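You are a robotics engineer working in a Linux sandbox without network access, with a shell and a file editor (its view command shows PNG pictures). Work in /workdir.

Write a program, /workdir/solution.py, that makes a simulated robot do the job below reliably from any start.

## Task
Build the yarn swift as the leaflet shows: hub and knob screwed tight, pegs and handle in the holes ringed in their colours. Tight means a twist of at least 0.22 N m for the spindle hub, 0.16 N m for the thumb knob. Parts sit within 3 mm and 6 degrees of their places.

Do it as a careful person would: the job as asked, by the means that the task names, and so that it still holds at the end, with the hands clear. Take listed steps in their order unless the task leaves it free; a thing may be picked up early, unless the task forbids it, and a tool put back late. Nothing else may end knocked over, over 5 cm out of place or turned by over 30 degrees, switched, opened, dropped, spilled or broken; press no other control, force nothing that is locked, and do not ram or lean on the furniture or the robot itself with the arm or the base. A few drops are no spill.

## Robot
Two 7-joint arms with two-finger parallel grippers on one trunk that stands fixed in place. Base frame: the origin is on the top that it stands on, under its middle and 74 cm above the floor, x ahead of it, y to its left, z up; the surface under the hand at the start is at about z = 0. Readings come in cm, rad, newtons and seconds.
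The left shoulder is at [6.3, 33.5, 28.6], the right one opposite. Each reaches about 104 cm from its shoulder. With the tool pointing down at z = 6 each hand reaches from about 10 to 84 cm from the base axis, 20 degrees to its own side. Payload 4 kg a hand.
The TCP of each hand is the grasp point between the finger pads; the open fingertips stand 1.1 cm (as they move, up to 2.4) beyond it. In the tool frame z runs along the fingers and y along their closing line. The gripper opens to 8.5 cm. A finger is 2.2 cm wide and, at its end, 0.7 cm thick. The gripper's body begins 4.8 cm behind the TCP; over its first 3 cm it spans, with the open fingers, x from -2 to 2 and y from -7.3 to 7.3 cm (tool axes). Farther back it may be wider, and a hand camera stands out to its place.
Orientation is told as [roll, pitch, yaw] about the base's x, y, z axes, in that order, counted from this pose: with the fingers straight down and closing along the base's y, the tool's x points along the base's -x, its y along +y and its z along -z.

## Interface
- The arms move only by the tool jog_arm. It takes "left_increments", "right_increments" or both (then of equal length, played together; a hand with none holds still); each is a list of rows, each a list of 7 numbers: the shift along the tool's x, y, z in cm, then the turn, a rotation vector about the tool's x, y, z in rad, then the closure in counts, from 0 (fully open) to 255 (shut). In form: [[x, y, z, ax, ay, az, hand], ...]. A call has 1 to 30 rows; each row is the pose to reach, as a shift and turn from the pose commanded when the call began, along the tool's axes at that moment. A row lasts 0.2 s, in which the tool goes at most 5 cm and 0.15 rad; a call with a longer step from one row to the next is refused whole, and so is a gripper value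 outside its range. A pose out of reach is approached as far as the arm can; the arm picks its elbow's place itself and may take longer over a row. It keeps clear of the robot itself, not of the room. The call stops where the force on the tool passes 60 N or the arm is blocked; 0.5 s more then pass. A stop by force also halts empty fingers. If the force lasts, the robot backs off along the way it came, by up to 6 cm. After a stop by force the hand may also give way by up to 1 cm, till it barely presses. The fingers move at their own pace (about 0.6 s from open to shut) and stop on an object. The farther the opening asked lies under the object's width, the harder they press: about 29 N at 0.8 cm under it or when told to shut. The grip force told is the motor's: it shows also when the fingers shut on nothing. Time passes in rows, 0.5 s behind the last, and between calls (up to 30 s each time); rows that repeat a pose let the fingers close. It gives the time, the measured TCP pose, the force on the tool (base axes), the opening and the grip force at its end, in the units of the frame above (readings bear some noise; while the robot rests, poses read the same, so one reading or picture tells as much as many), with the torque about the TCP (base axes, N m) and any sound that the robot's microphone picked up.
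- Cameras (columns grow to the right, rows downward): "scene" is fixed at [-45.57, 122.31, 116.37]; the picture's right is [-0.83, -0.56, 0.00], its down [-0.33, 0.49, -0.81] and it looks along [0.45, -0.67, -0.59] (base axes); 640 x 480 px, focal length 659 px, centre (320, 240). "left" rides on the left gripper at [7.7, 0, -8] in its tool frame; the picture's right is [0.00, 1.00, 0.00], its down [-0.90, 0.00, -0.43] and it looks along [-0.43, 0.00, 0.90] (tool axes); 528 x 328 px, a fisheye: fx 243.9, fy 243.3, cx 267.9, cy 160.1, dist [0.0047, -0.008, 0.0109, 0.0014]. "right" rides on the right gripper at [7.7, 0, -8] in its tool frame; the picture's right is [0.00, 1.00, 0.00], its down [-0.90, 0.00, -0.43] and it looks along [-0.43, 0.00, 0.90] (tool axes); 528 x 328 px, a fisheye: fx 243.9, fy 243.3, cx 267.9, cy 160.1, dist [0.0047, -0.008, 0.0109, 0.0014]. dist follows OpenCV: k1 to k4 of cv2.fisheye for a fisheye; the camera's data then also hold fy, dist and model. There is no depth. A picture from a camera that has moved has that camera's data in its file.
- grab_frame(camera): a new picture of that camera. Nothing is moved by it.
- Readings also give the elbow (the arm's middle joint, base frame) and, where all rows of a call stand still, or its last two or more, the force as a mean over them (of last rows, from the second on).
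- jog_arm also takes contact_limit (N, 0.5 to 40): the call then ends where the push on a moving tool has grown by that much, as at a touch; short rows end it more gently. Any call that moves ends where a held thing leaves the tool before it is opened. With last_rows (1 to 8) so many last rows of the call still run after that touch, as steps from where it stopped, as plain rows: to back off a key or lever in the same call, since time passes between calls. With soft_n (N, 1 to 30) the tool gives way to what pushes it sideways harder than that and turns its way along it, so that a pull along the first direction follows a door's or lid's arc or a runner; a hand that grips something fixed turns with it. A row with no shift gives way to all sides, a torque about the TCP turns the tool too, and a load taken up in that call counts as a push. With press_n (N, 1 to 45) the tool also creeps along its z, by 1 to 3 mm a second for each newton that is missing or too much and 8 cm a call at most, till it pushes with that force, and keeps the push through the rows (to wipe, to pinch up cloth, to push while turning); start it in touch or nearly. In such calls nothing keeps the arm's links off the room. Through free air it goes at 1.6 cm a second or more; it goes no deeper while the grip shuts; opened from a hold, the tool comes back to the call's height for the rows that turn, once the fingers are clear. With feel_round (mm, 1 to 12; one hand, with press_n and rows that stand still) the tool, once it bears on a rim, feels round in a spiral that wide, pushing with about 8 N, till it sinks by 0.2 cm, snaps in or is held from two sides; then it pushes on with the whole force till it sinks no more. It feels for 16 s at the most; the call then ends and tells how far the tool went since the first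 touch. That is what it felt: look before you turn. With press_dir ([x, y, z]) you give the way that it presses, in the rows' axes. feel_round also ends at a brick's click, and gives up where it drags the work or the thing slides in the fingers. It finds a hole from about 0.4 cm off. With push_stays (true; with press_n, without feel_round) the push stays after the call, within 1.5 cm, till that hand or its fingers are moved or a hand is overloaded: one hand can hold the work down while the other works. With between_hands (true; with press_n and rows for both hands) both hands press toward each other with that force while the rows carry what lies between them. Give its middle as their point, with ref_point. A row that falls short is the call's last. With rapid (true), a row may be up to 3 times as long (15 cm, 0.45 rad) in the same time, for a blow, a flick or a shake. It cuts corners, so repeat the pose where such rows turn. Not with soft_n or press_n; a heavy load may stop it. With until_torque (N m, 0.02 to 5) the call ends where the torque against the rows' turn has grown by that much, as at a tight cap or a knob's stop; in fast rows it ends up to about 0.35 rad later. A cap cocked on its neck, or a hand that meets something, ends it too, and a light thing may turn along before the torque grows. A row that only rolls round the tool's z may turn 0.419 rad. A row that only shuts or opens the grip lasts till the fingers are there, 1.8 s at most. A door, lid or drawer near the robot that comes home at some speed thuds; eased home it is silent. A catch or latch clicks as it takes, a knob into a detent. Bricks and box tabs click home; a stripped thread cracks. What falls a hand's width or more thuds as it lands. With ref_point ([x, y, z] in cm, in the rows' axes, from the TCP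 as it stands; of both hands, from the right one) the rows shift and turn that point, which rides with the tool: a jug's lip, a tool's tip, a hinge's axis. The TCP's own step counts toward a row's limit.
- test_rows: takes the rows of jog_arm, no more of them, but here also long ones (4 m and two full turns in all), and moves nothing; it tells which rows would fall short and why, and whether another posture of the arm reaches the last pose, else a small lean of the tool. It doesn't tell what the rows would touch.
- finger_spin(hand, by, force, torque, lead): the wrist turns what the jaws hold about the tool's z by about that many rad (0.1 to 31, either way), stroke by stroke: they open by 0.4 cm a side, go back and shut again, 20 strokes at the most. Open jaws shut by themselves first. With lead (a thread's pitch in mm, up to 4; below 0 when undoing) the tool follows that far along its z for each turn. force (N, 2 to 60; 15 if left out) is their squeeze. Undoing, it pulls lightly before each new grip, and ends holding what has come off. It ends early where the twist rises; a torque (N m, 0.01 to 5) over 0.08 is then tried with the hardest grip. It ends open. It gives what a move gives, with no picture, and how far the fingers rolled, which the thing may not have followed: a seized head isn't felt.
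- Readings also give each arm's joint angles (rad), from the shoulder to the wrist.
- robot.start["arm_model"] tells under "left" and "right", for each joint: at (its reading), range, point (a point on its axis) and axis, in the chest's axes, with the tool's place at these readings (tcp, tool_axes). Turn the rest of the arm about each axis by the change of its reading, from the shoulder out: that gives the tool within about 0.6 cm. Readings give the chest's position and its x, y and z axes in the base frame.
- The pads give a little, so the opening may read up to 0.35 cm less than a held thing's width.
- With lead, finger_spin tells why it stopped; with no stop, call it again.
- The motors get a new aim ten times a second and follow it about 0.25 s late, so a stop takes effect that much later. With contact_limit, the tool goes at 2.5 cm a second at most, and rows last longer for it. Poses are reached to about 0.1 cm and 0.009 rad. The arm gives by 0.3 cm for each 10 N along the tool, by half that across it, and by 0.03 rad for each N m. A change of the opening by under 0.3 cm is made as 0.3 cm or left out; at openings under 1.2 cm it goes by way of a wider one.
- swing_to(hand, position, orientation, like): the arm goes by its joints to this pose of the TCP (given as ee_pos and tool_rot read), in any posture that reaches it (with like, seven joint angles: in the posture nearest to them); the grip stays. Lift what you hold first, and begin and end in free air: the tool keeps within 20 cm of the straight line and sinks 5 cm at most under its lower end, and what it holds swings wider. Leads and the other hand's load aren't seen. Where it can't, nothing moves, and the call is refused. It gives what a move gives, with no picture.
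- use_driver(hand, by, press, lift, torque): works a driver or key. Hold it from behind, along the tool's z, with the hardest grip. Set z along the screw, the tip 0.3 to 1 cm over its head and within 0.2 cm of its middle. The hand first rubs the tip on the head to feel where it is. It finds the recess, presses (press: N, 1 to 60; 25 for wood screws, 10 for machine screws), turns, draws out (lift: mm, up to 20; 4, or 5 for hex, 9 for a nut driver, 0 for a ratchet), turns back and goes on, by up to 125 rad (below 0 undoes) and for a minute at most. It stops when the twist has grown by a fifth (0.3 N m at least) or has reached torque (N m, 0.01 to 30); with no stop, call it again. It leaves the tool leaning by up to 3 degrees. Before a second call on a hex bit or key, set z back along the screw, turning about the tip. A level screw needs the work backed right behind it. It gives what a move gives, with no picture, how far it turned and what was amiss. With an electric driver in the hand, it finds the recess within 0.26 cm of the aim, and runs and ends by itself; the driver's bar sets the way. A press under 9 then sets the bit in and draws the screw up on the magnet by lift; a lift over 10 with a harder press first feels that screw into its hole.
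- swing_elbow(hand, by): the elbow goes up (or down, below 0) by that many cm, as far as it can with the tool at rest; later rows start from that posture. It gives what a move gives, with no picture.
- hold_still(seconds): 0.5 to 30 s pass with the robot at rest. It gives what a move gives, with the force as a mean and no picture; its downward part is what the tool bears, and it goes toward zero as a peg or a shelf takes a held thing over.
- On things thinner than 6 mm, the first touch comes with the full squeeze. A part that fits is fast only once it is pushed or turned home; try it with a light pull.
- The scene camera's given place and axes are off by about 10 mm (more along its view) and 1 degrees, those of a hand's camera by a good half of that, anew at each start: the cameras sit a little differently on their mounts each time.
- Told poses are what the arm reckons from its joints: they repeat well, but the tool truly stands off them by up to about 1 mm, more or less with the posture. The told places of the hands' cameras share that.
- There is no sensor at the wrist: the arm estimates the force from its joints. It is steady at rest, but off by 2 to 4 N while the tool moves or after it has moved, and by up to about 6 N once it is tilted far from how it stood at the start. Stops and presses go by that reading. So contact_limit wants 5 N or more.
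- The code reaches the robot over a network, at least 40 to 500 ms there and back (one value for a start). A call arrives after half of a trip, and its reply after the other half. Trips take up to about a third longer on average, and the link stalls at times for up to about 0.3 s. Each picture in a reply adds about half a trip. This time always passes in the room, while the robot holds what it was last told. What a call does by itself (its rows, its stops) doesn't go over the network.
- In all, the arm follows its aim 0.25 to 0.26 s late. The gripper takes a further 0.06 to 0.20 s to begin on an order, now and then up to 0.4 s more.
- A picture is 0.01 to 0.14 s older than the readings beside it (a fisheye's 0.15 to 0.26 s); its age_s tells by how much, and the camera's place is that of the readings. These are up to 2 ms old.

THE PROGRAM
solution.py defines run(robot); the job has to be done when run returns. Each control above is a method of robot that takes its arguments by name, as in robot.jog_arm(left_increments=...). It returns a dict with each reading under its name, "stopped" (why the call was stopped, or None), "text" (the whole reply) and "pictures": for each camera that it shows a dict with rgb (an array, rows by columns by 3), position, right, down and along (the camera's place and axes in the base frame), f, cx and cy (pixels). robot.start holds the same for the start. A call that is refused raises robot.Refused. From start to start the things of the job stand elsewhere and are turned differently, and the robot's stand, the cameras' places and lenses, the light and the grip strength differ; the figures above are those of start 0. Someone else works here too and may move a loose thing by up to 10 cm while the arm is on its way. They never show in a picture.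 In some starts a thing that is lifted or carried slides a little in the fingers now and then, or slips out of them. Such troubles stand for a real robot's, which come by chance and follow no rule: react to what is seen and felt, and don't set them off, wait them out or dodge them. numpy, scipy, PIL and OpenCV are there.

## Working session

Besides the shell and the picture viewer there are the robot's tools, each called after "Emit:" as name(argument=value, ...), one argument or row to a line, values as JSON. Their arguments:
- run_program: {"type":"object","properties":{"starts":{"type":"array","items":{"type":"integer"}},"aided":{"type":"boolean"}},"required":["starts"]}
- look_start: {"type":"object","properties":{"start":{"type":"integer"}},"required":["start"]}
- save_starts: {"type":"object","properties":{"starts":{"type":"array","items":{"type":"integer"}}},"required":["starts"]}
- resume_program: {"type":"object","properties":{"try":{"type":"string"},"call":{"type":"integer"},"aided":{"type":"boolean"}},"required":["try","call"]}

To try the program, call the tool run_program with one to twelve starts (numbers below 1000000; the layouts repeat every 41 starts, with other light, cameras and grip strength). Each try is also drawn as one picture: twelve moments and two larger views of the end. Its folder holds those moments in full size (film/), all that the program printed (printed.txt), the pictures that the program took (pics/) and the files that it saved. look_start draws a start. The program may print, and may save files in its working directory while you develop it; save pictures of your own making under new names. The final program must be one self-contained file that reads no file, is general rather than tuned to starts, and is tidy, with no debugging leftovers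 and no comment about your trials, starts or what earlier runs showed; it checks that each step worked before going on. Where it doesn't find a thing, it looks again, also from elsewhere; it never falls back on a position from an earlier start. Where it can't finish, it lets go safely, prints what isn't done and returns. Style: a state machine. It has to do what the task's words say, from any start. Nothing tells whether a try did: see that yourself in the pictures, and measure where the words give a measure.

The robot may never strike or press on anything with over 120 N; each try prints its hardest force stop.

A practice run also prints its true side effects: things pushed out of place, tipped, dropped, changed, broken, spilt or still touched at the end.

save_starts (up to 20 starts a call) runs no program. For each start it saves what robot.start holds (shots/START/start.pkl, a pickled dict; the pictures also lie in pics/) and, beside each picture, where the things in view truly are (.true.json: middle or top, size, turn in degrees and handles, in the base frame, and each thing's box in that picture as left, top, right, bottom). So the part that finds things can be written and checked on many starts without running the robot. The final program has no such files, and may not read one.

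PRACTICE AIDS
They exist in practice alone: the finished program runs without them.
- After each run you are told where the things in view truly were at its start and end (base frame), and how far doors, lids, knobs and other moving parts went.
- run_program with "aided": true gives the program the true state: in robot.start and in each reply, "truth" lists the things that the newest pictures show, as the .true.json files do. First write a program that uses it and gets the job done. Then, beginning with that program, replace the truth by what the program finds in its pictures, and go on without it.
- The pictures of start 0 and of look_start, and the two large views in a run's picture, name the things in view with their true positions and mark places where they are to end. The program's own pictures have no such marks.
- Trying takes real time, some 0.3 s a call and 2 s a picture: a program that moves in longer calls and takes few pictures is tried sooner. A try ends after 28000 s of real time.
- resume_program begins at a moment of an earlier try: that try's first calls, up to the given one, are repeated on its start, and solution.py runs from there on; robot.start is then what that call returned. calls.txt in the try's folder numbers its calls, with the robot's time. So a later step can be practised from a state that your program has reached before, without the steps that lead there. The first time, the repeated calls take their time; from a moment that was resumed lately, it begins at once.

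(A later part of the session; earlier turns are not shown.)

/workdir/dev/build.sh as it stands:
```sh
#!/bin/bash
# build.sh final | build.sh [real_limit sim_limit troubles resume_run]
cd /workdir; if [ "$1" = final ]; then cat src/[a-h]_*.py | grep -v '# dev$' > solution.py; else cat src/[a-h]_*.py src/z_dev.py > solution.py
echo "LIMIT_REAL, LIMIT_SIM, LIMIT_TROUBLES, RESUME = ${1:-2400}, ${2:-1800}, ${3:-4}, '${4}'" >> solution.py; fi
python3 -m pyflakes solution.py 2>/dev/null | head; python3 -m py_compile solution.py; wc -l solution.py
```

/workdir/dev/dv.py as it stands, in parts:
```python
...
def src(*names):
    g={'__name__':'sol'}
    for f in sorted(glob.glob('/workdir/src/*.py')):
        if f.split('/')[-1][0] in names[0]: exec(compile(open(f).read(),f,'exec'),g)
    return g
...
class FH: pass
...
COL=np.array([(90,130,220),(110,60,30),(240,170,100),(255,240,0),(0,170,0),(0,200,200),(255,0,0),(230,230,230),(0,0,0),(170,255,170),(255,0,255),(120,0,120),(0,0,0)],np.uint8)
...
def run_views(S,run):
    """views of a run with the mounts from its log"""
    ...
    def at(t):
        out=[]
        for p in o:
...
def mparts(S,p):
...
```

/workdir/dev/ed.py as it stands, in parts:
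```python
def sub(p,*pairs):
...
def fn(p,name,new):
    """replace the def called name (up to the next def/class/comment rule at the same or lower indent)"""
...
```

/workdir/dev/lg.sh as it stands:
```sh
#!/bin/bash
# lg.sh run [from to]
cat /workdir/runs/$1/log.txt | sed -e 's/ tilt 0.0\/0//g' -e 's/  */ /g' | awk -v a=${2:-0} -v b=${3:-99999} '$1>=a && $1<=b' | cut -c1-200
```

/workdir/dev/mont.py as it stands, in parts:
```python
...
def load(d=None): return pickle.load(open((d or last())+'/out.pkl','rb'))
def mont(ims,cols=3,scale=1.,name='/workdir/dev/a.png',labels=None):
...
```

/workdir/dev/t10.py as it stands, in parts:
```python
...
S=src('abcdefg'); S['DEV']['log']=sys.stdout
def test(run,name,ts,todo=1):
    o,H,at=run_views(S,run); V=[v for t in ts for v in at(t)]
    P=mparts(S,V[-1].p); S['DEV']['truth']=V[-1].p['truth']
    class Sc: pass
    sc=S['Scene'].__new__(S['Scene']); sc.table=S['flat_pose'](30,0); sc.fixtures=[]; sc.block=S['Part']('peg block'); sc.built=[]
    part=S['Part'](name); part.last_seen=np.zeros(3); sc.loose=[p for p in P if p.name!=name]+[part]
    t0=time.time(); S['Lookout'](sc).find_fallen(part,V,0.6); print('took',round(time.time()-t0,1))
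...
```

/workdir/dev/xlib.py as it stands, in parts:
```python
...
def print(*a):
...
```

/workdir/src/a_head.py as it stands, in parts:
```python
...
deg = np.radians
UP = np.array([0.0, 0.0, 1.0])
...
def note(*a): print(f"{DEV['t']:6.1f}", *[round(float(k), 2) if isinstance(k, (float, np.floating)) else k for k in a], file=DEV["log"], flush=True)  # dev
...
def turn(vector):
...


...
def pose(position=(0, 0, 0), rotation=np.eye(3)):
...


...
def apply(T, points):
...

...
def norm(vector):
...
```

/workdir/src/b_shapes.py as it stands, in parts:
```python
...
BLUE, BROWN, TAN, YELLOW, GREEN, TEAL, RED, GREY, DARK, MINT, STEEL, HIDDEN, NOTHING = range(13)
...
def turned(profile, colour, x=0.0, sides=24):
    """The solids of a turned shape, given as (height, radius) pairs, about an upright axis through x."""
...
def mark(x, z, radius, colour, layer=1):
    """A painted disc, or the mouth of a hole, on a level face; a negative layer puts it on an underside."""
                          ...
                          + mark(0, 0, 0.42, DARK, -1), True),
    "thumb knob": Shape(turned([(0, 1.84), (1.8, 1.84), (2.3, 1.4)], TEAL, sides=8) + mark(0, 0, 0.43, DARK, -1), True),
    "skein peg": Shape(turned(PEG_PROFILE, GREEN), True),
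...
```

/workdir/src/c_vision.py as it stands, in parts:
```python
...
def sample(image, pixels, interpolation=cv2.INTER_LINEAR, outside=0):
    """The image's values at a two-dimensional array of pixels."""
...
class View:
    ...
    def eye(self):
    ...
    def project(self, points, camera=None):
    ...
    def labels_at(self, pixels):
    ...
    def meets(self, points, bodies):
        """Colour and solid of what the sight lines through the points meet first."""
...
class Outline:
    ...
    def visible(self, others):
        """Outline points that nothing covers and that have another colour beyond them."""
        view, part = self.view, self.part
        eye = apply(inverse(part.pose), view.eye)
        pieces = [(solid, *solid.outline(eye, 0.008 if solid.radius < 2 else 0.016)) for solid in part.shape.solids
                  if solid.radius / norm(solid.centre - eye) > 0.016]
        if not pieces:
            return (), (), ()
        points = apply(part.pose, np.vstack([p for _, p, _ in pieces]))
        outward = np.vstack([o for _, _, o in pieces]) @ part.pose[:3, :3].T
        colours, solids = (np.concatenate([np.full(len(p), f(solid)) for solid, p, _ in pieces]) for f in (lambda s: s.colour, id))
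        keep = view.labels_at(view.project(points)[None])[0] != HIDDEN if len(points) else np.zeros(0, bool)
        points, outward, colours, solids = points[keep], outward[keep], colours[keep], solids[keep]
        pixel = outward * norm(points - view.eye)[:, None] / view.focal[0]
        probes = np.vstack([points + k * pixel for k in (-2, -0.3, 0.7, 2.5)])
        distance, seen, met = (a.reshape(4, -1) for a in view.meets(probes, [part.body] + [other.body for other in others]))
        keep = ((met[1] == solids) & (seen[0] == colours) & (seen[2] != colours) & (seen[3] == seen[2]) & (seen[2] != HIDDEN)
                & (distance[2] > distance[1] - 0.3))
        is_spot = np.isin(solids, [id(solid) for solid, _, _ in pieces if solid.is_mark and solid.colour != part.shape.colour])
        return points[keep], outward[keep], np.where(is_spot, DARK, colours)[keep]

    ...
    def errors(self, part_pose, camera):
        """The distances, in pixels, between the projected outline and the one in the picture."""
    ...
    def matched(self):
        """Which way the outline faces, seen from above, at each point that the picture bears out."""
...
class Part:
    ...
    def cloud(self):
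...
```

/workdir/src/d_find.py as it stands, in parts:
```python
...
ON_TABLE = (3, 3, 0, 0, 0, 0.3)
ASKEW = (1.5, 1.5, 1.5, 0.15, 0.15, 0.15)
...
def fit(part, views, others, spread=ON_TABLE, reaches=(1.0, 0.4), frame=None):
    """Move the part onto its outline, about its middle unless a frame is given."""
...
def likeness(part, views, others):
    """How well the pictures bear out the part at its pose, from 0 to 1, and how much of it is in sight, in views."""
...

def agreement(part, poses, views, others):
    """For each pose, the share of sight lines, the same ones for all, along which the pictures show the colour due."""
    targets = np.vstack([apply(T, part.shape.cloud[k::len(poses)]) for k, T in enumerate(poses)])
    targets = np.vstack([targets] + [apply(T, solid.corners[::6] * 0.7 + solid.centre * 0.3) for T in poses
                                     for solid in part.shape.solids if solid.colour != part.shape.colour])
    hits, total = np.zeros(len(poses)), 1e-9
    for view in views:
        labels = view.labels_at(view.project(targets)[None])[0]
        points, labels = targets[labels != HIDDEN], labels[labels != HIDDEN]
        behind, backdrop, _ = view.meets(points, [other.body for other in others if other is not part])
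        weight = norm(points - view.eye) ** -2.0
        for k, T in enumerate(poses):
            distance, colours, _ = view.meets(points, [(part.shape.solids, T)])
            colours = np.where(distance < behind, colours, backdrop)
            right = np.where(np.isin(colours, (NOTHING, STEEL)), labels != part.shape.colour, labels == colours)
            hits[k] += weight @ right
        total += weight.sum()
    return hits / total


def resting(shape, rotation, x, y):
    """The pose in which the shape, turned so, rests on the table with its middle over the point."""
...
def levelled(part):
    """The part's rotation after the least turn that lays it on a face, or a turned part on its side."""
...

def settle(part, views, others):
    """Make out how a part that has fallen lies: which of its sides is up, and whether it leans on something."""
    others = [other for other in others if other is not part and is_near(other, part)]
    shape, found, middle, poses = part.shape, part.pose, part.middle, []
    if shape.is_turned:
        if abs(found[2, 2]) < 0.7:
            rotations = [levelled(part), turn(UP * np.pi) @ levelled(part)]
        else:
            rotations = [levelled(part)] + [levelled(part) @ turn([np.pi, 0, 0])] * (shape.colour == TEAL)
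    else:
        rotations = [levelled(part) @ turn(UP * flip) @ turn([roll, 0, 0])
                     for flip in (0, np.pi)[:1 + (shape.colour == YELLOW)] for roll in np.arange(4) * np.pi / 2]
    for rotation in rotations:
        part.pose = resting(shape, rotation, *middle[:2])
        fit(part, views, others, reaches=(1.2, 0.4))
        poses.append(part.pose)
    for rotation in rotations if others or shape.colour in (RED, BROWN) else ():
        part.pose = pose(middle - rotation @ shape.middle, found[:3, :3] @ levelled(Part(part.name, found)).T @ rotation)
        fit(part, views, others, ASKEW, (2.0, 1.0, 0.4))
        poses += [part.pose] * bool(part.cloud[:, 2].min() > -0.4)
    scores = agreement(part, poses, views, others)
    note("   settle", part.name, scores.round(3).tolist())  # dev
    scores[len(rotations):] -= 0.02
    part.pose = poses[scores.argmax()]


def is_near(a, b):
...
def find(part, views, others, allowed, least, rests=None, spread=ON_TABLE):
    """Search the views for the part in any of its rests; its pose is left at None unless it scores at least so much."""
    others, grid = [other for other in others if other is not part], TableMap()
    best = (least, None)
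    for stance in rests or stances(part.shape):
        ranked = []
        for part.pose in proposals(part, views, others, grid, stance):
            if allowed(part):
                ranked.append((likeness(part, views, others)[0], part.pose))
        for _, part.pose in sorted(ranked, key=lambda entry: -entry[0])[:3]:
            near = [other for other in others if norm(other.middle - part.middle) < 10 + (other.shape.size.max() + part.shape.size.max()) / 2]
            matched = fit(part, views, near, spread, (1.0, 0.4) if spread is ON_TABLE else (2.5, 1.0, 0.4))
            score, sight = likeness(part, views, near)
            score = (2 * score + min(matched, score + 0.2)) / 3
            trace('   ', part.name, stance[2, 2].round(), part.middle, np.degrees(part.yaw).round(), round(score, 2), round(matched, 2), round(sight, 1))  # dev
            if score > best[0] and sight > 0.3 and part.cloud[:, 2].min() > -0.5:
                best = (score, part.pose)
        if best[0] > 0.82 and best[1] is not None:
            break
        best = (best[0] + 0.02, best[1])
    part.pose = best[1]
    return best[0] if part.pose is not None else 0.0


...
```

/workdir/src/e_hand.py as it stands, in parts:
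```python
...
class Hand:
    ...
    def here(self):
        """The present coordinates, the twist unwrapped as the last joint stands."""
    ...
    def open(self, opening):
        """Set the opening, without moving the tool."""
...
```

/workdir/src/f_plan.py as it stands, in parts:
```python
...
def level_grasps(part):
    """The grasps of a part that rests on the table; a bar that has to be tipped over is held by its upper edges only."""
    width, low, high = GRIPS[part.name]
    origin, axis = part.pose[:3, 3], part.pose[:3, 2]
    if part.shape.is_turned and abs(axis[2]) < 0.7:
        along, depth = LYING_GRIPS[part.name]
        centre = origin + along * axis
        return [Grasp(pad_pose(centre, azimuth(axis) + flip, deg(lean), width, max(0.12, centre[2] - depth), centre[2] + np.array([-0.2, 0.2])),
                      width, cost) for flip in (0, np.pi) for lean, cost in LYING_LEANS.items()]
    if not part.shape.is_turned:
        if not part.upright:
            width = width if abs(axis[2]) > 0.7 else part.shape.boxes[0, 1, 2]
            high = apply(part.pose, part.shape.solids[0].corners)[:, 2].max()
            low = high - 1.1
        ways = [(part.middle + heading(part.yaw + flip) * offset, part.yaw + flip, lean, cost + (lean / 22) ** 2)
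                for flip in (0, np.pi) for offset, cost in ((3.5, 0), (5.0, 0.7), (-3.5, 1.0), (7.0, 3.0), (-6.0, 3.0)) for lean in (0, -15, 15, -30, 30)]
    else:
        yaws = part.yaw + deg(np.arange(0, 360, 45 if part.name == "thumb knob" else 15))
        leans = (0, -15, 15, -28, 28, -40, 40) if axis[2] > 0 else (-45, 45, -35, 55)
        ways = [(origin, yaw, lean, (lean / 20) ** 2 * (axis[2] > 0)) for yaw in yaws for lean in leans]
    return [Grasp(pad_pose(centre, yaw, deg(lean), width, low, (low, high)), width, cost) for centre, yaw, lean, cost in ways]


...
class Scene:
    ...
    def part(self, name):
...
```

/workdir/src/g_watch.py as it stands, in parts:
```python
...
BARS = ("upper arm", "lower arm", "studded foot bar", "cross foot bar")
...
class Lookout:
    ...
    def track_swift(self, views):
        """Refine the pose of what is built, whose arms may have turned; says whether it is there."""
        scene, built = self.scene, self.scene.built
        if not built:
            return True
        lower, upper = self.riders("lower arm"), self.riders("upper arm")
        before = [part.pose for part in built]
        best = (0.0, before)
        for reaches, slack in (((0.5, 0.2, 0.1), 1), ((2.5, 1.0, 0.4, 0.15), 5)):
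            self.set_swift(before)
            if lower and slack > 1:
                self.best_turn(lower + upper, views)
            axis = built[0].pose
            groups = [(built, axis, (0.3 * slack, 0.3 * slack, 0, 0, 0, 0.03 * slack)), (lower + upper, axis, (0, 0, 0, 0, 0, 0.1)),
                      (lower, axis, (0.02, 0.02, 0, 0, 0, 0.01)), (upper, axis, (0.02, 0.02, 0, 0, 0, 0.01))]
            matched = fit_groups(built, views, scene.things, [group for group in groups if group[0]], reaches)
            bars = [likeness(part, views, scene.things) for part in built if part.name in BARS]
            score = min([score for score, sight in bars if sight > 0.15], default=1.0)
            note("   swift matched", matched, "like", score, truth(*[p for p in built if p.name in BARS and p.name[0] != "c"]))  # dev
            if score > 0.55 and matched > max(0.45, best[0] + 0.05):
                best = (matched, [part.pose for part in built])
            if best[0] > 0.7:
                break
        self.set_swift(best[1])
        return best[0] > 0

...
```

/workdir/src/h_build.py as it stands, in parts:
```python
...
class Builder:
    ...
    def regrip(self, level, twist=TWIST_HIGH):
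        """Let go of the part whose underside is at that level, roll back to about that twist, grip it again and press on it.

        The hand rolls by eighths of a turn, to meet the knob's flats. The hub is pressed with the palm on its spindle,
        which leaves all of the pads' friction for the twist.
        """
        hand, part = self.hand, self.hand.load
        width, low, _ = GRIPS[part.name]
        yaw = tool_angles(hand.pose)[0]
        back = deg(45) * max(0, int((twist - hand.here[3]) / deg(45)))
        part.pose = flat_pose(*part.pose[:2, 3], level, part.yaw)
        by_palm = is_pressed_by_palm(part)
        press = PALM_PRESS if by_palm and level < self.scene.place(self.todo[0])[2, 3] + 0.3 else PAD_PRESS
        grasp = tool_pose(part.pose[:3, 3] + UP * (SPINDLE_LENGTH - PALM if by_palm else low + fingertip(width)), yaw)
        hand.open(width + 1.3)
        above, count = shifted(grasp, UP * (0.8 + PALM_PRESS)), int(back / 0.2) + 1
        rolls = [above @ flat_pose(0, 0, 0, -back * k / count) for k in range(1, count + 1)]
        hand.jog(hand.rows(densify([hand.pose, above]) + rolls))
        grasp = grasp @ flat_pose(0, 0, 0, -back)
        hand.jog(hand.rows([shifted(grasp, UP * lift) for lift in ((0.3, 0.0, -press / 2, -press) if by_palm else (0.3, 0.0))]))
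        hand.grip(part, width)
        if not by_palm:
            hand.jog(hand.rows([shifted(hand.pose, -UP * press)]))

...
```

```bash
cd /workdir/dev; python3 - <<'E'
from ed import *
sub('b_shapes.py','turned([(0, 1.84), (1.8, 1.84), (2.3, 1.4)], TEAL, sides=8) + mark(0, 0, 0.43, DARK, -1)','turned([(0, 1.68), (1.85, 1.68), (2.3, 1.19)], TEAL, sides=8) + mark(0, 0, 0.45, DARK, -1)')
fn('d_find.py','agreement','''
def rating(part, views, others, matched):
    """How well a fitted pose is borne out, by the colours and by the share of the outline that is matched."""
    score, sight = likeness(part, views, others)
    return (2 * score + min(matched, score + 0.2)) / 3 if sight > 0.3 and part.cloud[:, 2].min() > -0.5 else 0.0


def spots_seen(part, views, others):
    """How many more of the part's holes and dark pads show where they are due than don't, in each view."""
    count, bodies = 0, [part.body] + [other.body for other in others if other is not part]
    for view, spot in itertools.product(views, [solid for solid in part.shape.solids if solid.colour == DARK]):
        points = apply(part.pose, spot.centre + np.outer((0, -1, 1), (spot.radius + 0.85, 0, 0)))
        pixels = view.project(points)[None]
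        if view.meets(points[:1], bodies)[2][0] == id(spot) and view.labels_at(pixels)[0, 0] != HIDDEN:
            inside, *beside = sample(view.tints, pixels)[0, :, 2]
            count += 1 if inside < min(beside) - 0.15 else -1
    return count / len(views)
''')
fn('d_find.py','settle','''
def settle(part, views, others):
    """Make out how a part that has fallen lies: which of its sides is up, and whether it leans on something."""
    others = [other for other in others if other is not part and is_near(other, part)]
    shape, middle, level = part.shape, part.middle, levelled(part)
    if not shape.is_turned:
        turns = [turn(UP * flip) @ turn([roll, 0, 0]) for flip in (0, np.pi)[:1 + (shape.colour == YELLOW)] for roll in np.arange(4) * np.pi / 2]
    elif abs(level[2, 2]) < 0.7:
        turns = [np.eye(3), level.T @ turn(UP * np.pi) @ level]
    else:
        turns = [np.eye(3)] + [turn([np.pi, 0, 0])] * (shape.colour == TEAL)
    starts = [(resting(shape, level @ R, *middle[:2]), ON_TABLE, 0.0) for R in turns]
    if others or shape.colour in (RED, BROWN):
        starts += [(part.pose @ pose(shape.middle - R @ shape.middle, R), ASKEW, 0.04) for R in turns]
    ranked = []
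    for part.pose, spread, doubt in starts:
        score = rating(part, views, others, fit(part, views, others, spread, (1.5, 0.8, 0.4)))
        ranked.append((score + 0.04 * np.clip(spots_seen(part, views, others), -3, 3) - doubt, part.pose))
    note("   settle", part.name, [round(float(r[0]), 2) for r in ranked])  # dev
    part.pose = max(ranked, key=lambda entry: entry[0])[1]
''')
sub('d_find.py','''            score, sight = likeness(part, views, near)
            score = (2 * score + min(matched, score + 0.2)) / 3
''','''            score = rating(part, views, near, matched)
''',", round(matched, 2), round(sight, 1))",", round(matched, 2))","if score > best[0] and sight > 0.3 and part.cloud[:, 2].min() > -0.5:","if score > best[0]:")
sub('g_watch.py','''            bars = [likeness(part, views, scene.things) for part in built if part.name in BARS]
            score = min([score for score, sight in bars if sight > 0.15], default=1.0)
''','''            scores, sights = np.array([likeness(part, views, scene.things) for part in built if part.name in BARS]).T
            score = np.average(scores, weights=sights ** 2)
''')
sub('f_plan.py','''        yaws = part.yaw + deg(np.arange(0, 360, 45 if part.name == "thumb knob" else 15))
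''','''        yaws = deg(np.arange(0, 360, 15))
''')
sub('h_build.py','''        The hand rolls by eighths of a turn, to meet the knob's flats. The hub is pressed with the palm on its spindle,
        which leaves all of the pads' friction for the twist.
''','''        The hub is pressed with the palm on its spindle, which leaves all of the pads' friction for the twist.
''','back = deg(45) * max(0, int((twist - hand.here[3]) / deg(45)))','back = max(0.0, twist - hand.here[3])','roll back to about that twist','roll back to that twist')
s=open('t10.py').read()
s=s.replace("sc.built=[]","sc.built=[None]*5*todo; sc.__class__=type('X',(S['Scene'],),{'things':property(lambda s:[p for p in s.loose if p.pose is not None])})").replace("todo=1","todo=0")
s+="test('027_start3','thumb knob',[634.9,639.0,643.1],1)\n"
open('t10.py','w').write(s)
E
python3 -c "
from mont import *
print([round(p['t'],1) for p in load('/workdir/runs/027_start3')][-14:])"
```

```text
[591.7, 596.0, 600.2, 616.7, 621.0, 625.3, 630.3, 634.5, 638.8, 643.1, 648.7, 662.7, 664.7, 674.0]
```

```bash
cd /workdir/dev; sed -i 's/634.9,639.0/634.5,638.8/' t10.py; timeout 400 python3 t10.py 2>&1 | cut -c1-200
```

```text
   0.0 find fallen cross foot bar 0 0.89 [30.61 52.51  1.35] [cross [ 0.11 -0.09 -0.05] y-0.5 tilt 180.0/180]
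   0.0    settle cross foot bar [1.01, 0.43, 0.76, 0.52, 0.08, -0.08, -0.03, 0.0]
   0.0    settled [30.61 52.51  1.35] [-0.  0. -1.] [cross [ 0.11 -0.09 -0.05] y-0.5 tilt 180.0/180]
took 1.4
   0.0 find fallen lower arm 0 0.95 [36.32 27.89  1.1 ] [lower [-0.08 -0.11  0.  ] y-0.3 tilt 0.0/0]
   0.0    settle lower arm [1.07, 0.29, 0.7, 0.29, 1.02, 0.26, 0.63, 0.26]
   0.0    settled [36.32 27.89  1.1 ] [0. 0. 1.] [lower [-0.08 -0.11  0.  ] y-0.3 tilt 0.0/0]
took 0.9
   0.0 find fallen upper arm 0 0.98 [ 28.61 -20.18   1.1 ] [upper [ 0.01 -0.08  0.  ] y0.1 tilt 0.0/0]
   0.0    settle upper arm [1.1, 0.48, 0.71, 0.42, 1.05, 0.43, 0.7, 0.52, 1.06, -0.05, 0.65, -0.16, 1.01, -0.16, 0.66, -0.05]
   0.0    settled [ 28.6  -20.18   1.1 ] [0. 0. 1.] [upper [-0.   -0.08  0.  ] y0.1 tilt 0.0/0]
took 1.6
   0.0 find fallen spindle hub 0 0.95 [15.56 12.5   1.77] [spindle [-0.14 -0.2  -0.03]  tilt 90.0/90]
   0.0    settle spindle hub [0.93, -0.02]
   0.0    settled [15.59 12.51  1.77] [-1.  0.  0.] [spindle [-0.11 -0.19 -0.03]  tilt 90.0/90]
took 0.6
   0.0 find fallen thumb knob 0 0.0 False 
   0.0 find fallen thumb knob 2.4 0.0 False 
   0.0 find fallen thumb knob 8.7 0.87 [27.83 -9.5  10.13] [thumb [ 0.03 -0.1   0.33]  tilt 2.5/180]
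   0.0    settle thumb knob [0.0, 0.0, 0.86, 0.97]
   0.0    settled [27.81 -9.49  9.68] [-0.03 -0.02 -1.  ] [thumb [ 0.01 -0.09 -0.12]  tilt 177.8/180]
took 0.9
```

```bash
cd /workdir/dev; python3 - <<'E'
from ed import *
sub('d_find.py','0.04 * np.clip(spots_seen(part, views, others), -3, 3)','0.04 * spots_seen(part, views, others)')
E
cd ..; dev/build.sh 1500 1500 3 026_start3
```

```text
2288 solution.py
```

Emit:
resume_program(
  try="026_start3",
  call=206,
  aided=true,
)

```text
start 3: the program ran to its end; ended at 911 s after 305 calls; force stops 0; side effects: none; picture: runs/028_start3/film.png
truly, at the start (base frame, cm): studded foot bar middle [32.8, -0.3, 2.1], turned -84.0 degrees; cross foot bar middle [45.5, 0.8, 1.4], turned 113.0 degrees; bearing ring middle [13.3, 38.7, 0.4], turned -152.0 degrees; bearing ring middle [20.7, 5.5, 0.4], turned 118.0 degrees; lower arm middle [25.0, 19.7, 1.1], turned 176.0 degrees; upper arm middle [44.5, -22.7, 1.1], turned -3.0 degrees; skein peg middle [30.0, -33.0, 5.8], turned 0.0 degrees; skein peg middle [34.5, -33.0, 5.8], turned 0.0 degrees; skein peg middle [39.0, -33.0, 5.8], turned 0.0 degrees; skein peg middle [43.5, -33.0, 5.8], turned 0.0 degrees; winding handle middle [42.8, -15.0, 2.7], turned 73.0 degrees; spindle hub middle [24.7, 32.0, 1.8], turned -92.0 degrees; thumb knob middle [34.4, -42.1, 1.2], turned -72.0 degrees; yarn swift leaflet middle [65.4, 3.9, 13.3], turned -92.0 degrees; peg block middle [34.5, -33.0, 1.2], turned -90.0 degrees
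truly, at the end (base frame, cm): studded foot bar middle [28.0, -2.6, 2.1], turned 97.0 degrees; cross foot bar middle [28.0, -2.6, 1.4], turned 7.0 degrees; bearing ring middle [28.0, -2.7, 9.1], turned 35.0 degrees; lower arm middle [28.0, -2.7, 7.6], turned 100.0 degrees; upper arm middle [28.0, -2.7, 7.6], turned 11.0 degrees; skein peg middle [17.0, 1.8, 0.8], turned 100.0 degrees; skein peg middle [25.8, 9.6, 12.1], turned 67.0 degrees; winding handle middle [42.8, -15.0, 2.7], turned 73.0 degrees; spindle hub middle [28.0, -2.6, 6.7], turned 19.0 degrees; thumb knob middle [28.0, -2.6, 10.7], turned -86.0 degrees; felt needle pad middle [28.5, 86.0, 0.8], turned 0.0 degrees; peg block middle [34.5, -33.0, 1.2], turned -90.0 degrees
CHECK: the skein peg isn't in its place
PLAN: found no way to take the skein peg
PLAN: found no way to take the skein peg
PLAN: found no way to take the skein peg
WS:
       ~~~~~~~~^^^^^^^^^^^^^^^^^^^^^^^^^^^^^^^^^^^^^^^^^^^^^^
  File "solution.py", line 930, in jog
    return jog({self: rows}, **options)
  File "solution.py", line 973, in jog
    reply = first.robot.jog_arm(**{f"{hand.side}_increments": rows[hand] for hand in rows}, **options)
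  File "solution.py", line 2252, in call
    raise Watchdog(f"calls {s.n} real {time.time() - s.t0:.0f} sim {DEV['t']} troubles {DEV.get('troubles')}")
<run_path>.Watchdog: calls 306 real 912 sim 911.3 troubles 4
```

```bash
cd /workdir; dev/lg.sh 028_start3 500 | grep -v "swift matched" | cut -c1-190
```

```text
 504.5 try thumb knob right 0.58 from [-0.32 29.6 2.62 3.98 0. 0. ] to [ 0.94 36.85 12.97 4.03 0. 0. ] open 5.2 True True
 504.5 PICK thumb knob
 509.2 confirm thumb knob matched 1.0 like 0.85 sight 1.0 moved [0.15 0.1 ] [thumb [-0.12 -0.02 -0.05] ]
 513.7 grasp off [ 0.01 -0.01 -0.04]
 517.0 CARRY thumb knob
 525.0 INSERT thumb knob
 525.0 hold 1.77 1.77 slid [ 0.04 -0.07 0.02] -0.04 [thumb [-0.06 -0.13 -0.05] tilt 0.2/0]
 526.9 hold 1.82 1.82 slid [ 0.01 -0.02 0.01] -0.25 [thumb [-0.03 -0.14 -0.03] tilt 0.2/0]
 528.6 over [-0.03 0.03 0.71]
 530.3 lowered -0.07 [-1.4 0.5 -0.2]
 531.1 SCREW thumb knob
 536.5 stroke 186.47 turns 0.52 at [27.65 -2.93 12.85] [0.7 0. 2.3] [ 0.26 -0.04 0.06] 3.33 [ 2.6 -7.8 62.07]
 536.5 [('studd', -174.0, 2.1), ('lower', -175.0, 7.6), ('spind', 107.0, 6.7), ('thumb', 176.0, 11.4)]
 553.5 stroke 234.9 turns 1.17 at [27.69 -2.99 12.66] [-3.4 -4.3 8.3] [-0.22 0.35 -0.03] 3.37 [ 4.22 -9.48 63.49]
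 553.5 [('studd', -174.0, 2.1), ('lower', -175.0, 7.6), ('spind', 107.0, 6.7), ('thumb', -56.0, 11.3)]
 570.1 stroke 234.64 turns 1.82 at [27.75 -3.07 12.6 ] [ 2.2 -1.9 7.4] [ 0.05 0.26 -0.08] 3.37 [ 3.81 -8.9 63.02]
 570.1 [('studd', -174.0, 2.1), ('lower', -175.0, 7.6), ('spind', 107.0, 6.7), ('thumb', 69.0, 11.3)]
 586.9 stroke 234.85 turns 2.47 at [27.68 -2.92 12.53] [-1.8 -0.3 6.5] [ 0.33 0.15 -0.26] 3.37 [ 2.79 -7.4 61.9 ]
 586.9 [('studd', -174.0, 2.1), ('lower', -175.0, 7.6), ('spind', 107.0, 6.7), ('thumb', -164.0, 11.2)]
 603.2 stroke 234.8 turns 3.13 at [27.7 -2.9 12.43] [-2.1 -2.6 7.4] [-0.16 0.18 -0.04] 3.37 [ 2.21 -6.6 61.1 ]
 603.2 [('studd', -174.0, 2.1), ('lower', -175.0, 7.6), ('spind', 107.0, 6.7), ('thumb', -39.0, 11.1)]
 619.3 stroke 234.98 turns 3.78 at [27.79 -3.05 12.31] [0. 1.8 5.2] [-0.26 -0.02 -0.05] 3.37 [ 1.8 -6.31 60.81]
 619.3 [('studd', -174.0, 2.1), ('lower', -175.0, 7.6), ('spind', 107.0, 6.7), ('thumb', 87.0, 11.0)]
 635.9 stroke 234.63 turns 4.43 at [27.74 -3. 12.33] [-1.3 0.9 7.1] [ 0.08 0.21 -0.14] 3.33 [ 1.31 -5.7 60.3 ]
 635.9 [('studd', -174.0, 2.1), ('lower', -175.0, 7.6), ('spind', 107.0, 6.7), ('thumb', -148.0, 10.9)]
 647.9 | ['stopped in row 4 (right hand): the torque grew by the amount asked'] z 12.37 F [0.4 1.6 0.3]
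 647.9 stroke 21.04 turns 4.51 at [27.79 -2.99 12.37] [0.4 1.6 0.3] [-0.17 0.22 -0.12] 3.37 [ 13.59 -17.8 67.08]
 647.9 [('studd', -174.0, 2.1), ('lower', -175.0, 7.6), ('spind', 107.0, 6.7), ('thumb', -169.0, 10.9)]
 656.1 tighten 0.19 False 22.45 [27.75 -2.91 12.27] [-2.5 -4. 5.5] [0.03 0.1 0.05] 3.37
 656.1 [('studd', -174.0, 2.1), ('lower', -175.0, 7.6), ('spind', 107.0, 6.7), ('thumb', 169.0, 10.9)]
 662.6 stroke 226.28 turns 5.14 at [27.79 -2.97 12.17] [-2.7 -2.1 6.7] [ 0.04 0.17 -0.09] 3.37 [-0.4 -2.69 57.1 ]
 662.6 [('studd', -174.0, 2.1), ('lower', -175.0, 7.6), ('spind', 107.0, 6.7), ('thumb', -57.0, 10.8)]
 679.6 stroke 235.15 turns 5.79 at [27.75 -2.87 12.16] [-2. 0.9 7.7] [-0.4 0. -0.03] 3.37 [ 0.71 -4.89 59.5 ]
 679.6 [('studd', -174.0, 2.1), ('lower', -175.0, 7.6), ('spind', 107.0, 6.7), ('thumb', 67.0, 10.7)]
 692.6 | ['stopped in row 8 (right hand): the torque grew by the amount asked'] z 12.11 F [ 2. 1.1 -1.4]
 692.6 stroke 48.49 turns 5.93 at [27.76 -2.89 12.11] [ 2. 1.1 -1.4] [-0.05 0.34 -0.07] 3.37 [ 11.81 -16.1 66.71]
 692.6 [('studd', -174.0, 2.1), ('lower', -175.0, 7.6), ('spind', 107.0, 6.7), ('thumb', 24.0, 10.7)]
 698.8 | ['stopped in row 2 (right hand): the torque grew by the amount asked'] z 12.13 F [-2.4 -1.7 -2.1]
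 698.8 tighten 0.19 True 1.38 [27.75 -2.9 12.13] [-2.4 -1.7 -2.1] [ 0.2 -0.05 -0.03] 3.37
 698.8 [('studd', -174.0, 2.1), ('lower', -175.0, 7.6), ('spind', 107.0, 6.7), ('thumb', 24.0, 10.7)]
 706.8 tighten 0.26 False 22.41 [27.81 -2.98 11.93] [-1.4 -3.1 3.2] [-0.1 0.15 0.23] 3.37
 706.8 [('studd', -175.0, 2.1), ('lower', -175.0, 7.6), ('spind', 107.0, 6.7), ('thumb', 11.0, 10.7)]
 712.9 stroke 198.34 turns 6.48 at [27.92 -2.67 11.68] [ 0. -0.9 -2.2] [0.11 0.12 0.22] 3.37 [-0.8 -1.6 55.79]
 712.9 [('studd', 98.0, 2.1), ('lower', 100.0, 7.6), ('spind', 19.0, 6.7), ('thumb', -86.0, 10.7)]
 725.0 | ['stopped in row 4 (right hand): the torque grew by the amount asked'] z 11.94 F [-2.4 1.5 0.1]
 725.0 stroke 20.9 turns 6.56 at [27.94 -2.61 11.94] [-2.4 1.5 0.1] [-0.2 -0.35 -0.33] 3.37 [ 13.3 -16.9 66.79]
 725.0 [('studd', 97.0, 2.1), ('lower', 100.0, 7.6), ('spind', 19.0, 6.7), ('thumb', -85.0, 10.7)]
 731.6 | ['stopped in row 3 (right hand): the torque grew by the amount asked'] z 12.06 F [-0.1 2.2 -1.4]
 731.6 tighten 0.19 True 4.39 [27.92 -2.64 12.06] [-0.1 2.2 -1.4] [-0.01 0.1 -0.17] 3.37
 731.6 [('studd', 97.0, 2.1), ('lower', 100.0, 7.6), ('spind', 19.0, 6.7), ('thumb', -86.0, 10.7)]
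 738.2 | ['stopped in row 3 (right hand): the torque grew by the amount asked'] z 12.05 F [ 0.1 0.8 -0.1]
 738.2 tighten 0.26 True 2.04 [27.98 -2.68 12.05] [ 0.1 0.8 -0.1] [ 0.01 0.09 -0.12] 3.37
 738.2 [('studd', 97.0, 2.1), ('lower', 100.0, 7.6), ('spind', 19.0, 6.7), ('thumb', -86.0, 10.7)]
 738.2 CHECK thumb knob
 741.3 sits thumb knob [ 0. -0.01 0.22] matched 0.84 like 0.85 1.0 [thumb [-0.19 -0. 0.17] tilt 1.0/0]
 741.3 BUILT thumb knob
 741.3 PLAN skein peg
 741.3 saved, call 195 real 621.01
 741.3 try skein peg right 0.99 from [-0. 24.08 7.31 3.14 -0.26 -0. ] to [ 0.64 30.12 13.61 3.02 -0.26 -0. ] open 3.2 True True
 741.3 PICK skein peg
 749.5 confirm skein peg matched 1.0 like 0.85 sight 1.0 moved [ 0.14 -0.02] [skein [-0.01 -0.04 0. ] ]
 754.1 grasp off [0.03 0.03 0.01]
 756.9 CARRY skein peg
 760.0 INSERT skein peg
 760.0 hold 1.81 1.81 slid [-0.08 0.01 0.14] -1.87 [skein [-0.12 -0.08 -0.11] tilt 1.8/0]
 761.9 hold 1.8 1.8 slid [-0.02 -0.03 0.03] -0.28 [skein [-0.22 -0.02 -0.13] tilt 0.3/2]
 763.7 over [0.05 0.02 1.65]
 765.6 lowered 0.62 [-0.3 -0.5 1.9]
 775.3 | ['the right tool went since the first touch: [-0.24, 0.01, -1.25]', 'stopped in row 5 (right hand): it sank and bears again, or is held from two sides'] z 13.07 F [ 0.2 -0.7 1. ]
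 775.3 felt -0.72 [-0.18 0.03]
 775.3 CHECK skein peg
 778.2 sits skein peg [-0.01 0. -0.17] matched 1.0 like 0.85 0.98 [skein [-0.08 -0.08 -0.18] tilt 0.2/0]
 778.2 BUILT skein peg
 778.2 PLAN skein peg
 778.2 saved, call 215 real 702.07
 778.2 try skein peg right 0.11 from [-0. 28.35 7.11 3.14 0. 0. ] to [ 1.13 47.08 13.41 3.05 0. 0. ] open 3.2 True True
 778.2 PICK skein peg
 782.8 confirm skein peg matched 1.0 like 0.85 sight 1.0 moved [0.13 0.02] [skein [-0.02 -0.01 0. ] ]
 787.2 grasp off [ 0.02 0.03 -0.03]
 790.0 CARRY skein peg
 796.5 INSERT skein peg
 796.5 hold 1.44 1.58 slid [-0.49 -0.05 0.68] -0.21 [skein [-0.34 -0.4 -0.68] tilt 0.1/0]
 798.9 hold 1.62 1.62 slid [ 0.01 0.01 -0.01] 0.36 [skein [-0.36 -0.45 -0.69] tilt 0.3/0]
 800.6 over [-0. -0.02 1.57]
 803.1 lowered 0.06 [0.3 1.1 1.4]
 803.1 CHECK skein peg
 806.1 sits skein peg [-0. 0. -0.22] matched 0.08 like 0.22 1.0 [skein [ 8.65 7.82 11.08] tilt 0.2/88]
 806.1 TROUBLE CHECK the skein peg isn't in its place
 806.1 RECOVER skein peg
 807.2 SEARCH skein peg
 821.0 sits skein peg [ 0. -0. 0.02] matched 0.0 like 0.05 2.48 [skein [ 8.74 7.8 11.32] tilt 0.0/88]
 821.0 find fallen skein peg 0 0.85 [16.79 1.83 0.89] [skein [-0.21 0.03 0.09] tilt 90.0/88]
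 821.0 settle skein peg [0.85, 0.7, 0.82, -0.04]
 821.0 settled [16.81 1.83 0.89] [-1. -0. 0.] [skein [-0.19 0.03 0.09] tilt 90.0/88]
 821.0 PLAN skein peg
 821.0 saved, call 245 real 773.6
 821.0 try skein peg right 0.21 from [-0. 32.85 7.11 3.4 0. 0. ] to [ 1.14 46.95 13.41 3.31 0. 0. ] open 3.2 True True
 821.0 PICK skein peg
 829.0 confirm skein peg matched 1.0 like 0.85 sight 1.0 moved [0.11 0.03] [skein [-0.04 -0. 0. ] ]
 833.6 grasp off [0.07 0.09 0.02]
 836.2 CARRY skein peg
 843.7 INSERT skein peg
 843.7 hold 1.66 1.66 slid [-0.06 -0.03 -0.03] -0.43 [skein [-0.14 -0.06 0.03] tilt 0.4/0]
 845.6 hold 1.67 1.67 slid [ 0.01 -0.03 -0.01] 0.27 [skein [-0.14 -0.07 -0.01] tilt 0.4/1]
 847.4 over [0.02 0.04 1.58]
 849.9 lowered -0.52 [-0.7 0.6 1.6]
 849.9 CHECK skein peg
 852.9 sits skein peg [ 0.01 -0. -0.21] matched 0.98 like 0.82 1.0 [skein [-0.09 -0.04 -0.21] tilt 0.3/0]
 852.9 BUILT skein peg
 852.9 PLAN skein peg
 852.9 saved, call 265 real 823.0
 852.9 try skein peg right 0.02 from [-0. 37.35 7.11 3.4 0. 0. ] to [ 0.76 47.06 13.41 3.43 0. 0. ] open 3.2 True True
 852.9 PICK skein peg
 859.7 confirm skein peg matched 1.0 like 0.85 sight 1.0 moved [0.1 0.02] [skein [-0.05 -0.01 0. ] ]
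 864.3 grasp off [0.03 0.02 0.04]
 866.9 CARRY skein peg
 872.2 INSERT skein peg
 872.2 hold 1.76 1.76 slid [ 0.02 -0.02 0.21] -2.56 [skein [-0.05 -0.02 -0.24] tilt 2.6/0]
 874.1 hold 1.74 1.74 slid [0.02 0. 0.05] -0.1 [skein [-0.08 0.02 -0.28] tilt 0.2/3]
 875.9 over [-0.01 -0.04 1.61]
 878.5 lowered -0.66 [-1. -0.7 0.3]
 878.5 CHECK skein peg
 881.3 sits skein peg [-0. -0. -0.13] matched 0.97 like 0.85 1.0 [skein [-0.1 -0. -0.13] tilt 0.1/0]
 881.3 BUILT skein peg
 881.3 PLAN skein peg
 881.3 saved, call 284 real 869.72
 881.3 TROUBLE PLAN found no way to take the skein peg
 881.3 RECOVER skein peg
 883.9 SEARCH skein peg
 898.0 find fallen skein peg 0 0.85 [16.81 1.76 0.89] [skein [-0.19 -0.04 0.09] tilt 90.0/88]
 898.0 settle skein peg [0.85, 0.75, 0.83, -0.04]
 898.0 settled [16.81 1.76 0.89] [-1. -0. 0.] [skein [-0.19 -0.04 0.09] tilt 90.0/88]
 898.0 PLAN skein peg
 898.0 saved, call 295 real 891.02
 898.0 TROUBLE PLAN found no way to take the skein peg
 898.0 RECOVER skein peg
 901.0 SEARCH skein peg
 911.3 find fallen skein peg 0 0.85 [16.81 1.75 0.89] [skein [-0.19 -0.05 0.09] tilt 90.0/88]
 911.3 settle skein peg [0.84, 0.74, 0.84, -0.04]
 911.3 settled [16.81 1.75 0.89] [-1. -0. 0.] [skein [-0.19 -0.05 0.09] tilt 90.0/88]
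 911.3 PLAN skein peg
 911.3 saved, call 305 real 910.46
 911.3 TROUBLE PLAN found no way to take the skein peg
 911.3 RECOVER skein peg
 911.3 Traceback (most recent call last):
 911.3 END real 912.01
```

```bash
cd /workdir/dev; cat > v3.py <<'E'
from dv import *
S=src('abcdefg'); o,H,at=run_views(S,sys.argv[1]); ims=[]
for t in map(float,sys.argv[3:]):
  for v in at(t):
    P=mparts(S,v.p); c=[p for p in P if sys.argv[2] in p.name]; p=min(c,key=lambda p:np.linalg.norm(p.middle-v.tool[:3,3]))
    px=v.project(p.cloud); k=4; cx=int(px[:,0].mean()); y0=int(np.clip(px[:,1].min()-15,0,328-200)); x0=int(np.clip(cx-45,0,528-90))
    O=S['Outline'](v,p,[q for q in P if q is not p],0.3)
    im=cv2.resize(v.rgb.astype(np.uint8),None,fx=k,fy=k,interpolation=cv2.INTER_CUBIC); im=np.clip(im*1.4,0,255).astype(np.uint8)
    for q,col in((O.found,(255,255,0)),(v.project(S['apply'](p.pose,O.points)),(255,0,255))):
        for a in ((q+.5)*k).astype(int): cv2.circle(im,tuple(map(int,a)),1,col,-1)
    ims+=[im[y0*k:(y0+200)*k,x0*k:(x0+90)*k]]
mont(ims,5,0.9)
E
python3 v3.py 028_start3 "skein" 749.5 760.0 796.5 843.7 852.9
```

```text
(no output)
```

View /workdir/dev/a.png

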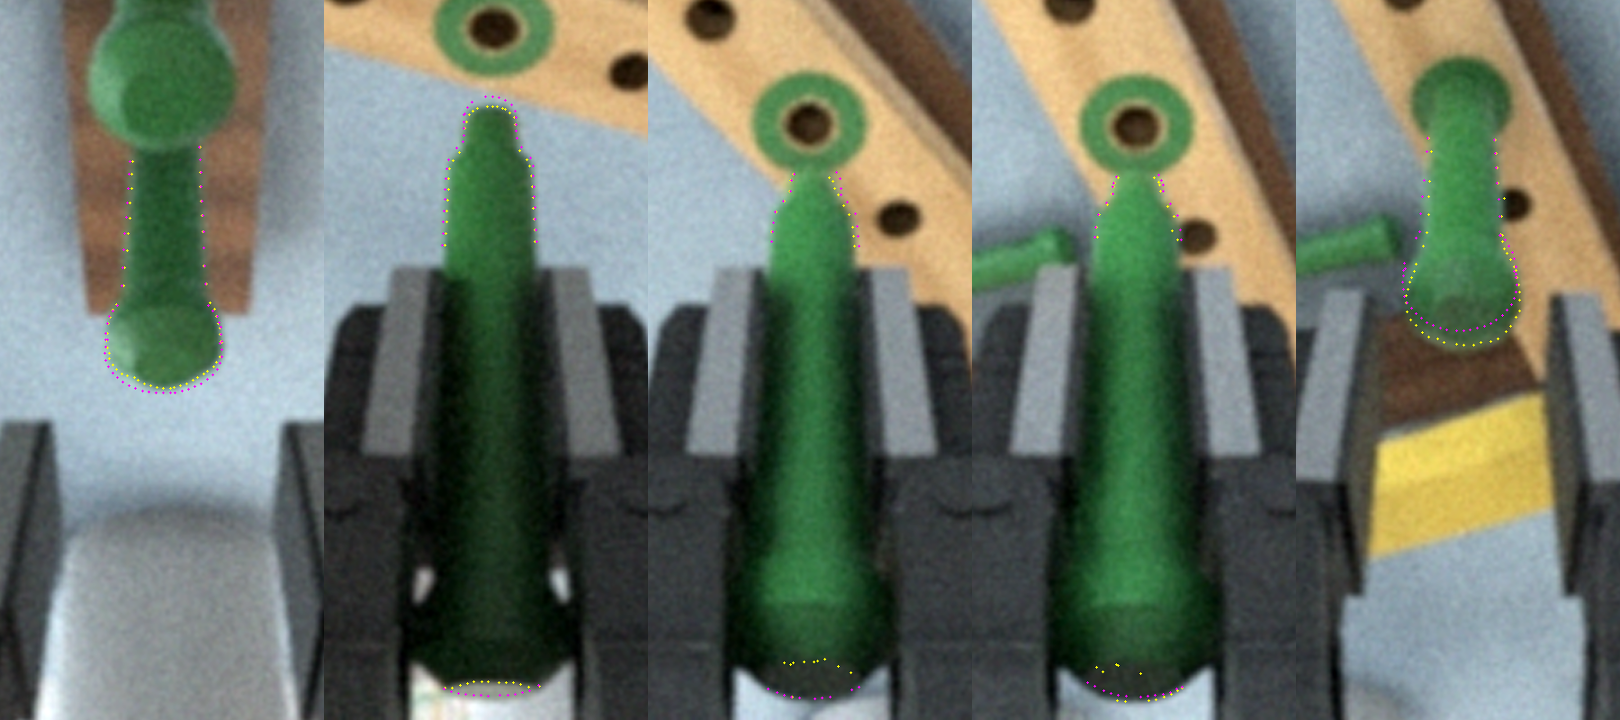

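```bash
cd /workdir/dev; cat > t13.py <<'E'
from dv import *
S=src('abcdefg'); o,H,at=run_views(S,'028_start3'); ims=[]
for t in (760.0,796.5,843.7,872.2):
  for v in at(t):
    k=8
    for (y0,y1) in ((120,185),(260,328)):
        ims+=[np.clip(cv2.resize(v.rgb[y0:y1,238:298],None,fx=k,fy=k,interpolation=cv2.INTER_CUBIC)*1.6,0,255).astype(np.uint8),cv2.resize(COL[v.labels][y0:y1,238:298],None,fx=k,fy=k,interpolation=0)]
mont(ims,8,0.42)
E
python3 t13.py
```

```text
(no output)
```

View /workdir/dev/a.png

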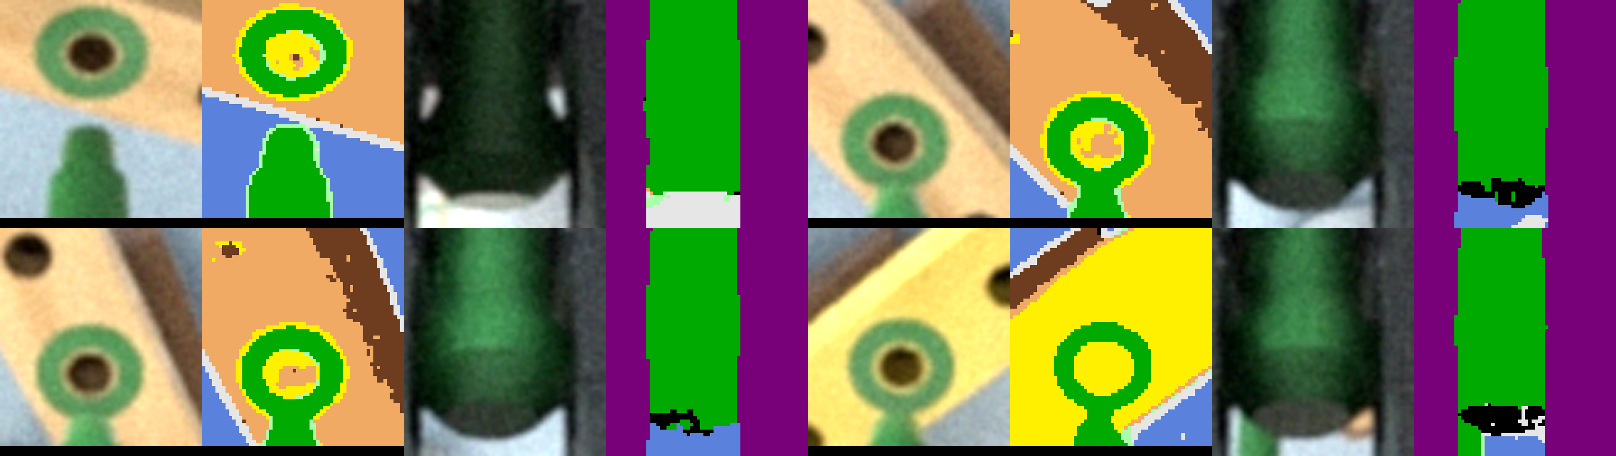

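```bash
cd /workdir/dev; python3 - <<'E'
from ed import *
sub('c_vision.py','''                  if solid.radius / norm(solid.centre - eye) > 0.016]''','''                  if solid.radius / norm(solid.centre - eye) > 0.016 and solid.colour != HIDDEN]''')
E
cat > t14.py <<'E'
from dv import *
S=src('abcdefg'); o,H,at=run_views(S,'028_start3')
from scipy.optimize import least_squares
V=[v for t in (749.5,782.8,829.0,859.7,760.0,796.5,843.7,872.2,778.2,852.9,881.3) for v in at(t)]
def prof(x):
    r0,c0,rt,rs0,cs,rs,h1,h2,rh,h3,rtop=x
    return [(0,r0),(c0,rt),(1.3,rt),(1.3,rs0),(1.3+cs,rs),(h1,rs),(h2,rh),(h3,rh),(9.4,rtop)]
def ev(x,verbose=False):
    S['SHAPES']['skein peg']=S['Shape'](S['turned'](prof(x),S['GREEN'])+S['mark'](0,9.4,x[-1],S['HIDDEN']),True,3.0)
    tot=0
    for v in V:
        P=mparts(S,v.p); me=min([p for p in P if 'skein' in p.name],key=lambda p:np.linalg.norm(p.middle-v.tool[:3,3])); P=[q for q in P if q is not me and np.linalg.norm(q.middle-me.middle)<25]
        t=min([t for t in v.p['truth'] if 'skein' in t['name']],key=lambda t:np.linalg.norm(me.middle-t['centre']))
        c=np.r_[t['centre'][:2],np.mean(t['foot_top_z'])]+(-0.06,-0.04,0)
        p=S['Part']('skein peg',S['pose'](c-(0,0,4.7)))
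        g=[([p],S['pose'](p.middle),(0.04,0.04,0.02,0.002,0.002,0))]
        outs=S['adjust'](lambda r:[S['Outline'](v,p,P,r)],g,(0.2,))
        e=outs[0].errors(p.pose,v.camera); s=np.mean(np.log1p(e**2))+0.1*np.sum(((p.middle-c)/0.1)**2)
        tot+=s
        if verbose: print(round(s,2),np.sqrt(np.mean(e**2)).round(2),p.middle-c,e.mean().round(2),len(e))
    return tot
x=np.array([0.35,0.2,0.45,0.62,0.2,0.7,8.2,8.6,0.9,9.0,0.5]); st=np.array([.06,.1,.03,.06,.1,.015,.2,.1,.03,.1,.06]); f=ev(x,True); t0=time.time()
for it in range(5):
    for k in range(len(x)):
        for sg in (1,-1):
            y=x.copy(); y[k]+=sg*st[k]
            if y[1]<0.03 or y[4]<0.03 or y[9]-y[7]<0.03: continue
            g=ev(y)
            if g<f: x,f=y,g; break
    print(it,x,f,time.time()-t0); st*=0.8
ev(x,True)
E
timeout 500 python3 t14.py
```

```text
0.2 0.5 [-0.01  0.    0.  ] 0.36 47
0.18 0.47 [-0.01  0.02  0.  ] 0.32 55
0.29 0.61 [-0.02  0.02  0.  ] 0.24 54
0.18 0.45 [-0.01  0.01  0.  ] 0.23 52
0.17 0.45 [ 0. -0. -0.] 0.16 38
0.46 0.81 [-0.02  0.01  0.  ] 0.23 16
0.51 0.92 [-0.03  0.01 -0.  ] 0.23 16
0.32 0.7 [-0.01  0.01 -0.  ] 0.18 15
0.22 0.51 [ 0.01 -0.   -0.  ] 0.42 52
0.3 0.62 [ 0.    0.01 -0.  ] 0.47 45
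0.32 0.94 [-0.02  0.02 -0.  ] 0.28 47
0 [0.29 0.3  0.45 0.68 0.3  0.68 8.2  8.7  0.9  9.   0.5 ] 2.288462659600504 1.0815083980560303
1 [0.34 0.3  0.45 0.68 0.38 0.67 8.36 8.62 0.88 9.   0.5 ] 1.9120593952129497 2.254474401473999
2 [0.34 0.3  0.45 0.68 0.38 0.66 8.36 8.56 0.88 9.   0.5 ] 1.6715214703111965 3.6323211193084717
3 [0.37 0.3  0.45 0.65 0.33 0.66 8.36 8.56 0.88 9.   0.53] 1.6043160907368945 4.8661017417907715
4 [0.37 0.34 0.45 0.65 0.33 0.66 8.36 8.52 0.88 9.   0.51] 1.591321414234348 6.164299011230469
0.09 0.31 [-0.01 -0.    0.  ] 0.01 47
0.14 0.4 [-0.01  0.02  0.  ] -0.07 61
0.19 0.5 [-0.01  0.02  0.  ] -0.08 58
0.11 0.35 [-0.01  0.01  0.  ] -0.08 58
0.07 0.28 [ 0.   -0.01 -0.  ] -0.07 38
0.25 0.57 [-0.03  0.02  0.  ] -0.04 23
0.27 0.57 [-0.03  0.01 -0.  ] -0.12 23
0.1 0.32 [-0.01  0.01 -0.  ] -0.05 21
0.05 0.22 [ 0.01 -0.   -0.  ] 0.0 51
0.1 0.35 [ 0.  0. -0.] 0.06 42
0.24 0.79 [-0.03  0.02  0.  ] -0.13 44
```

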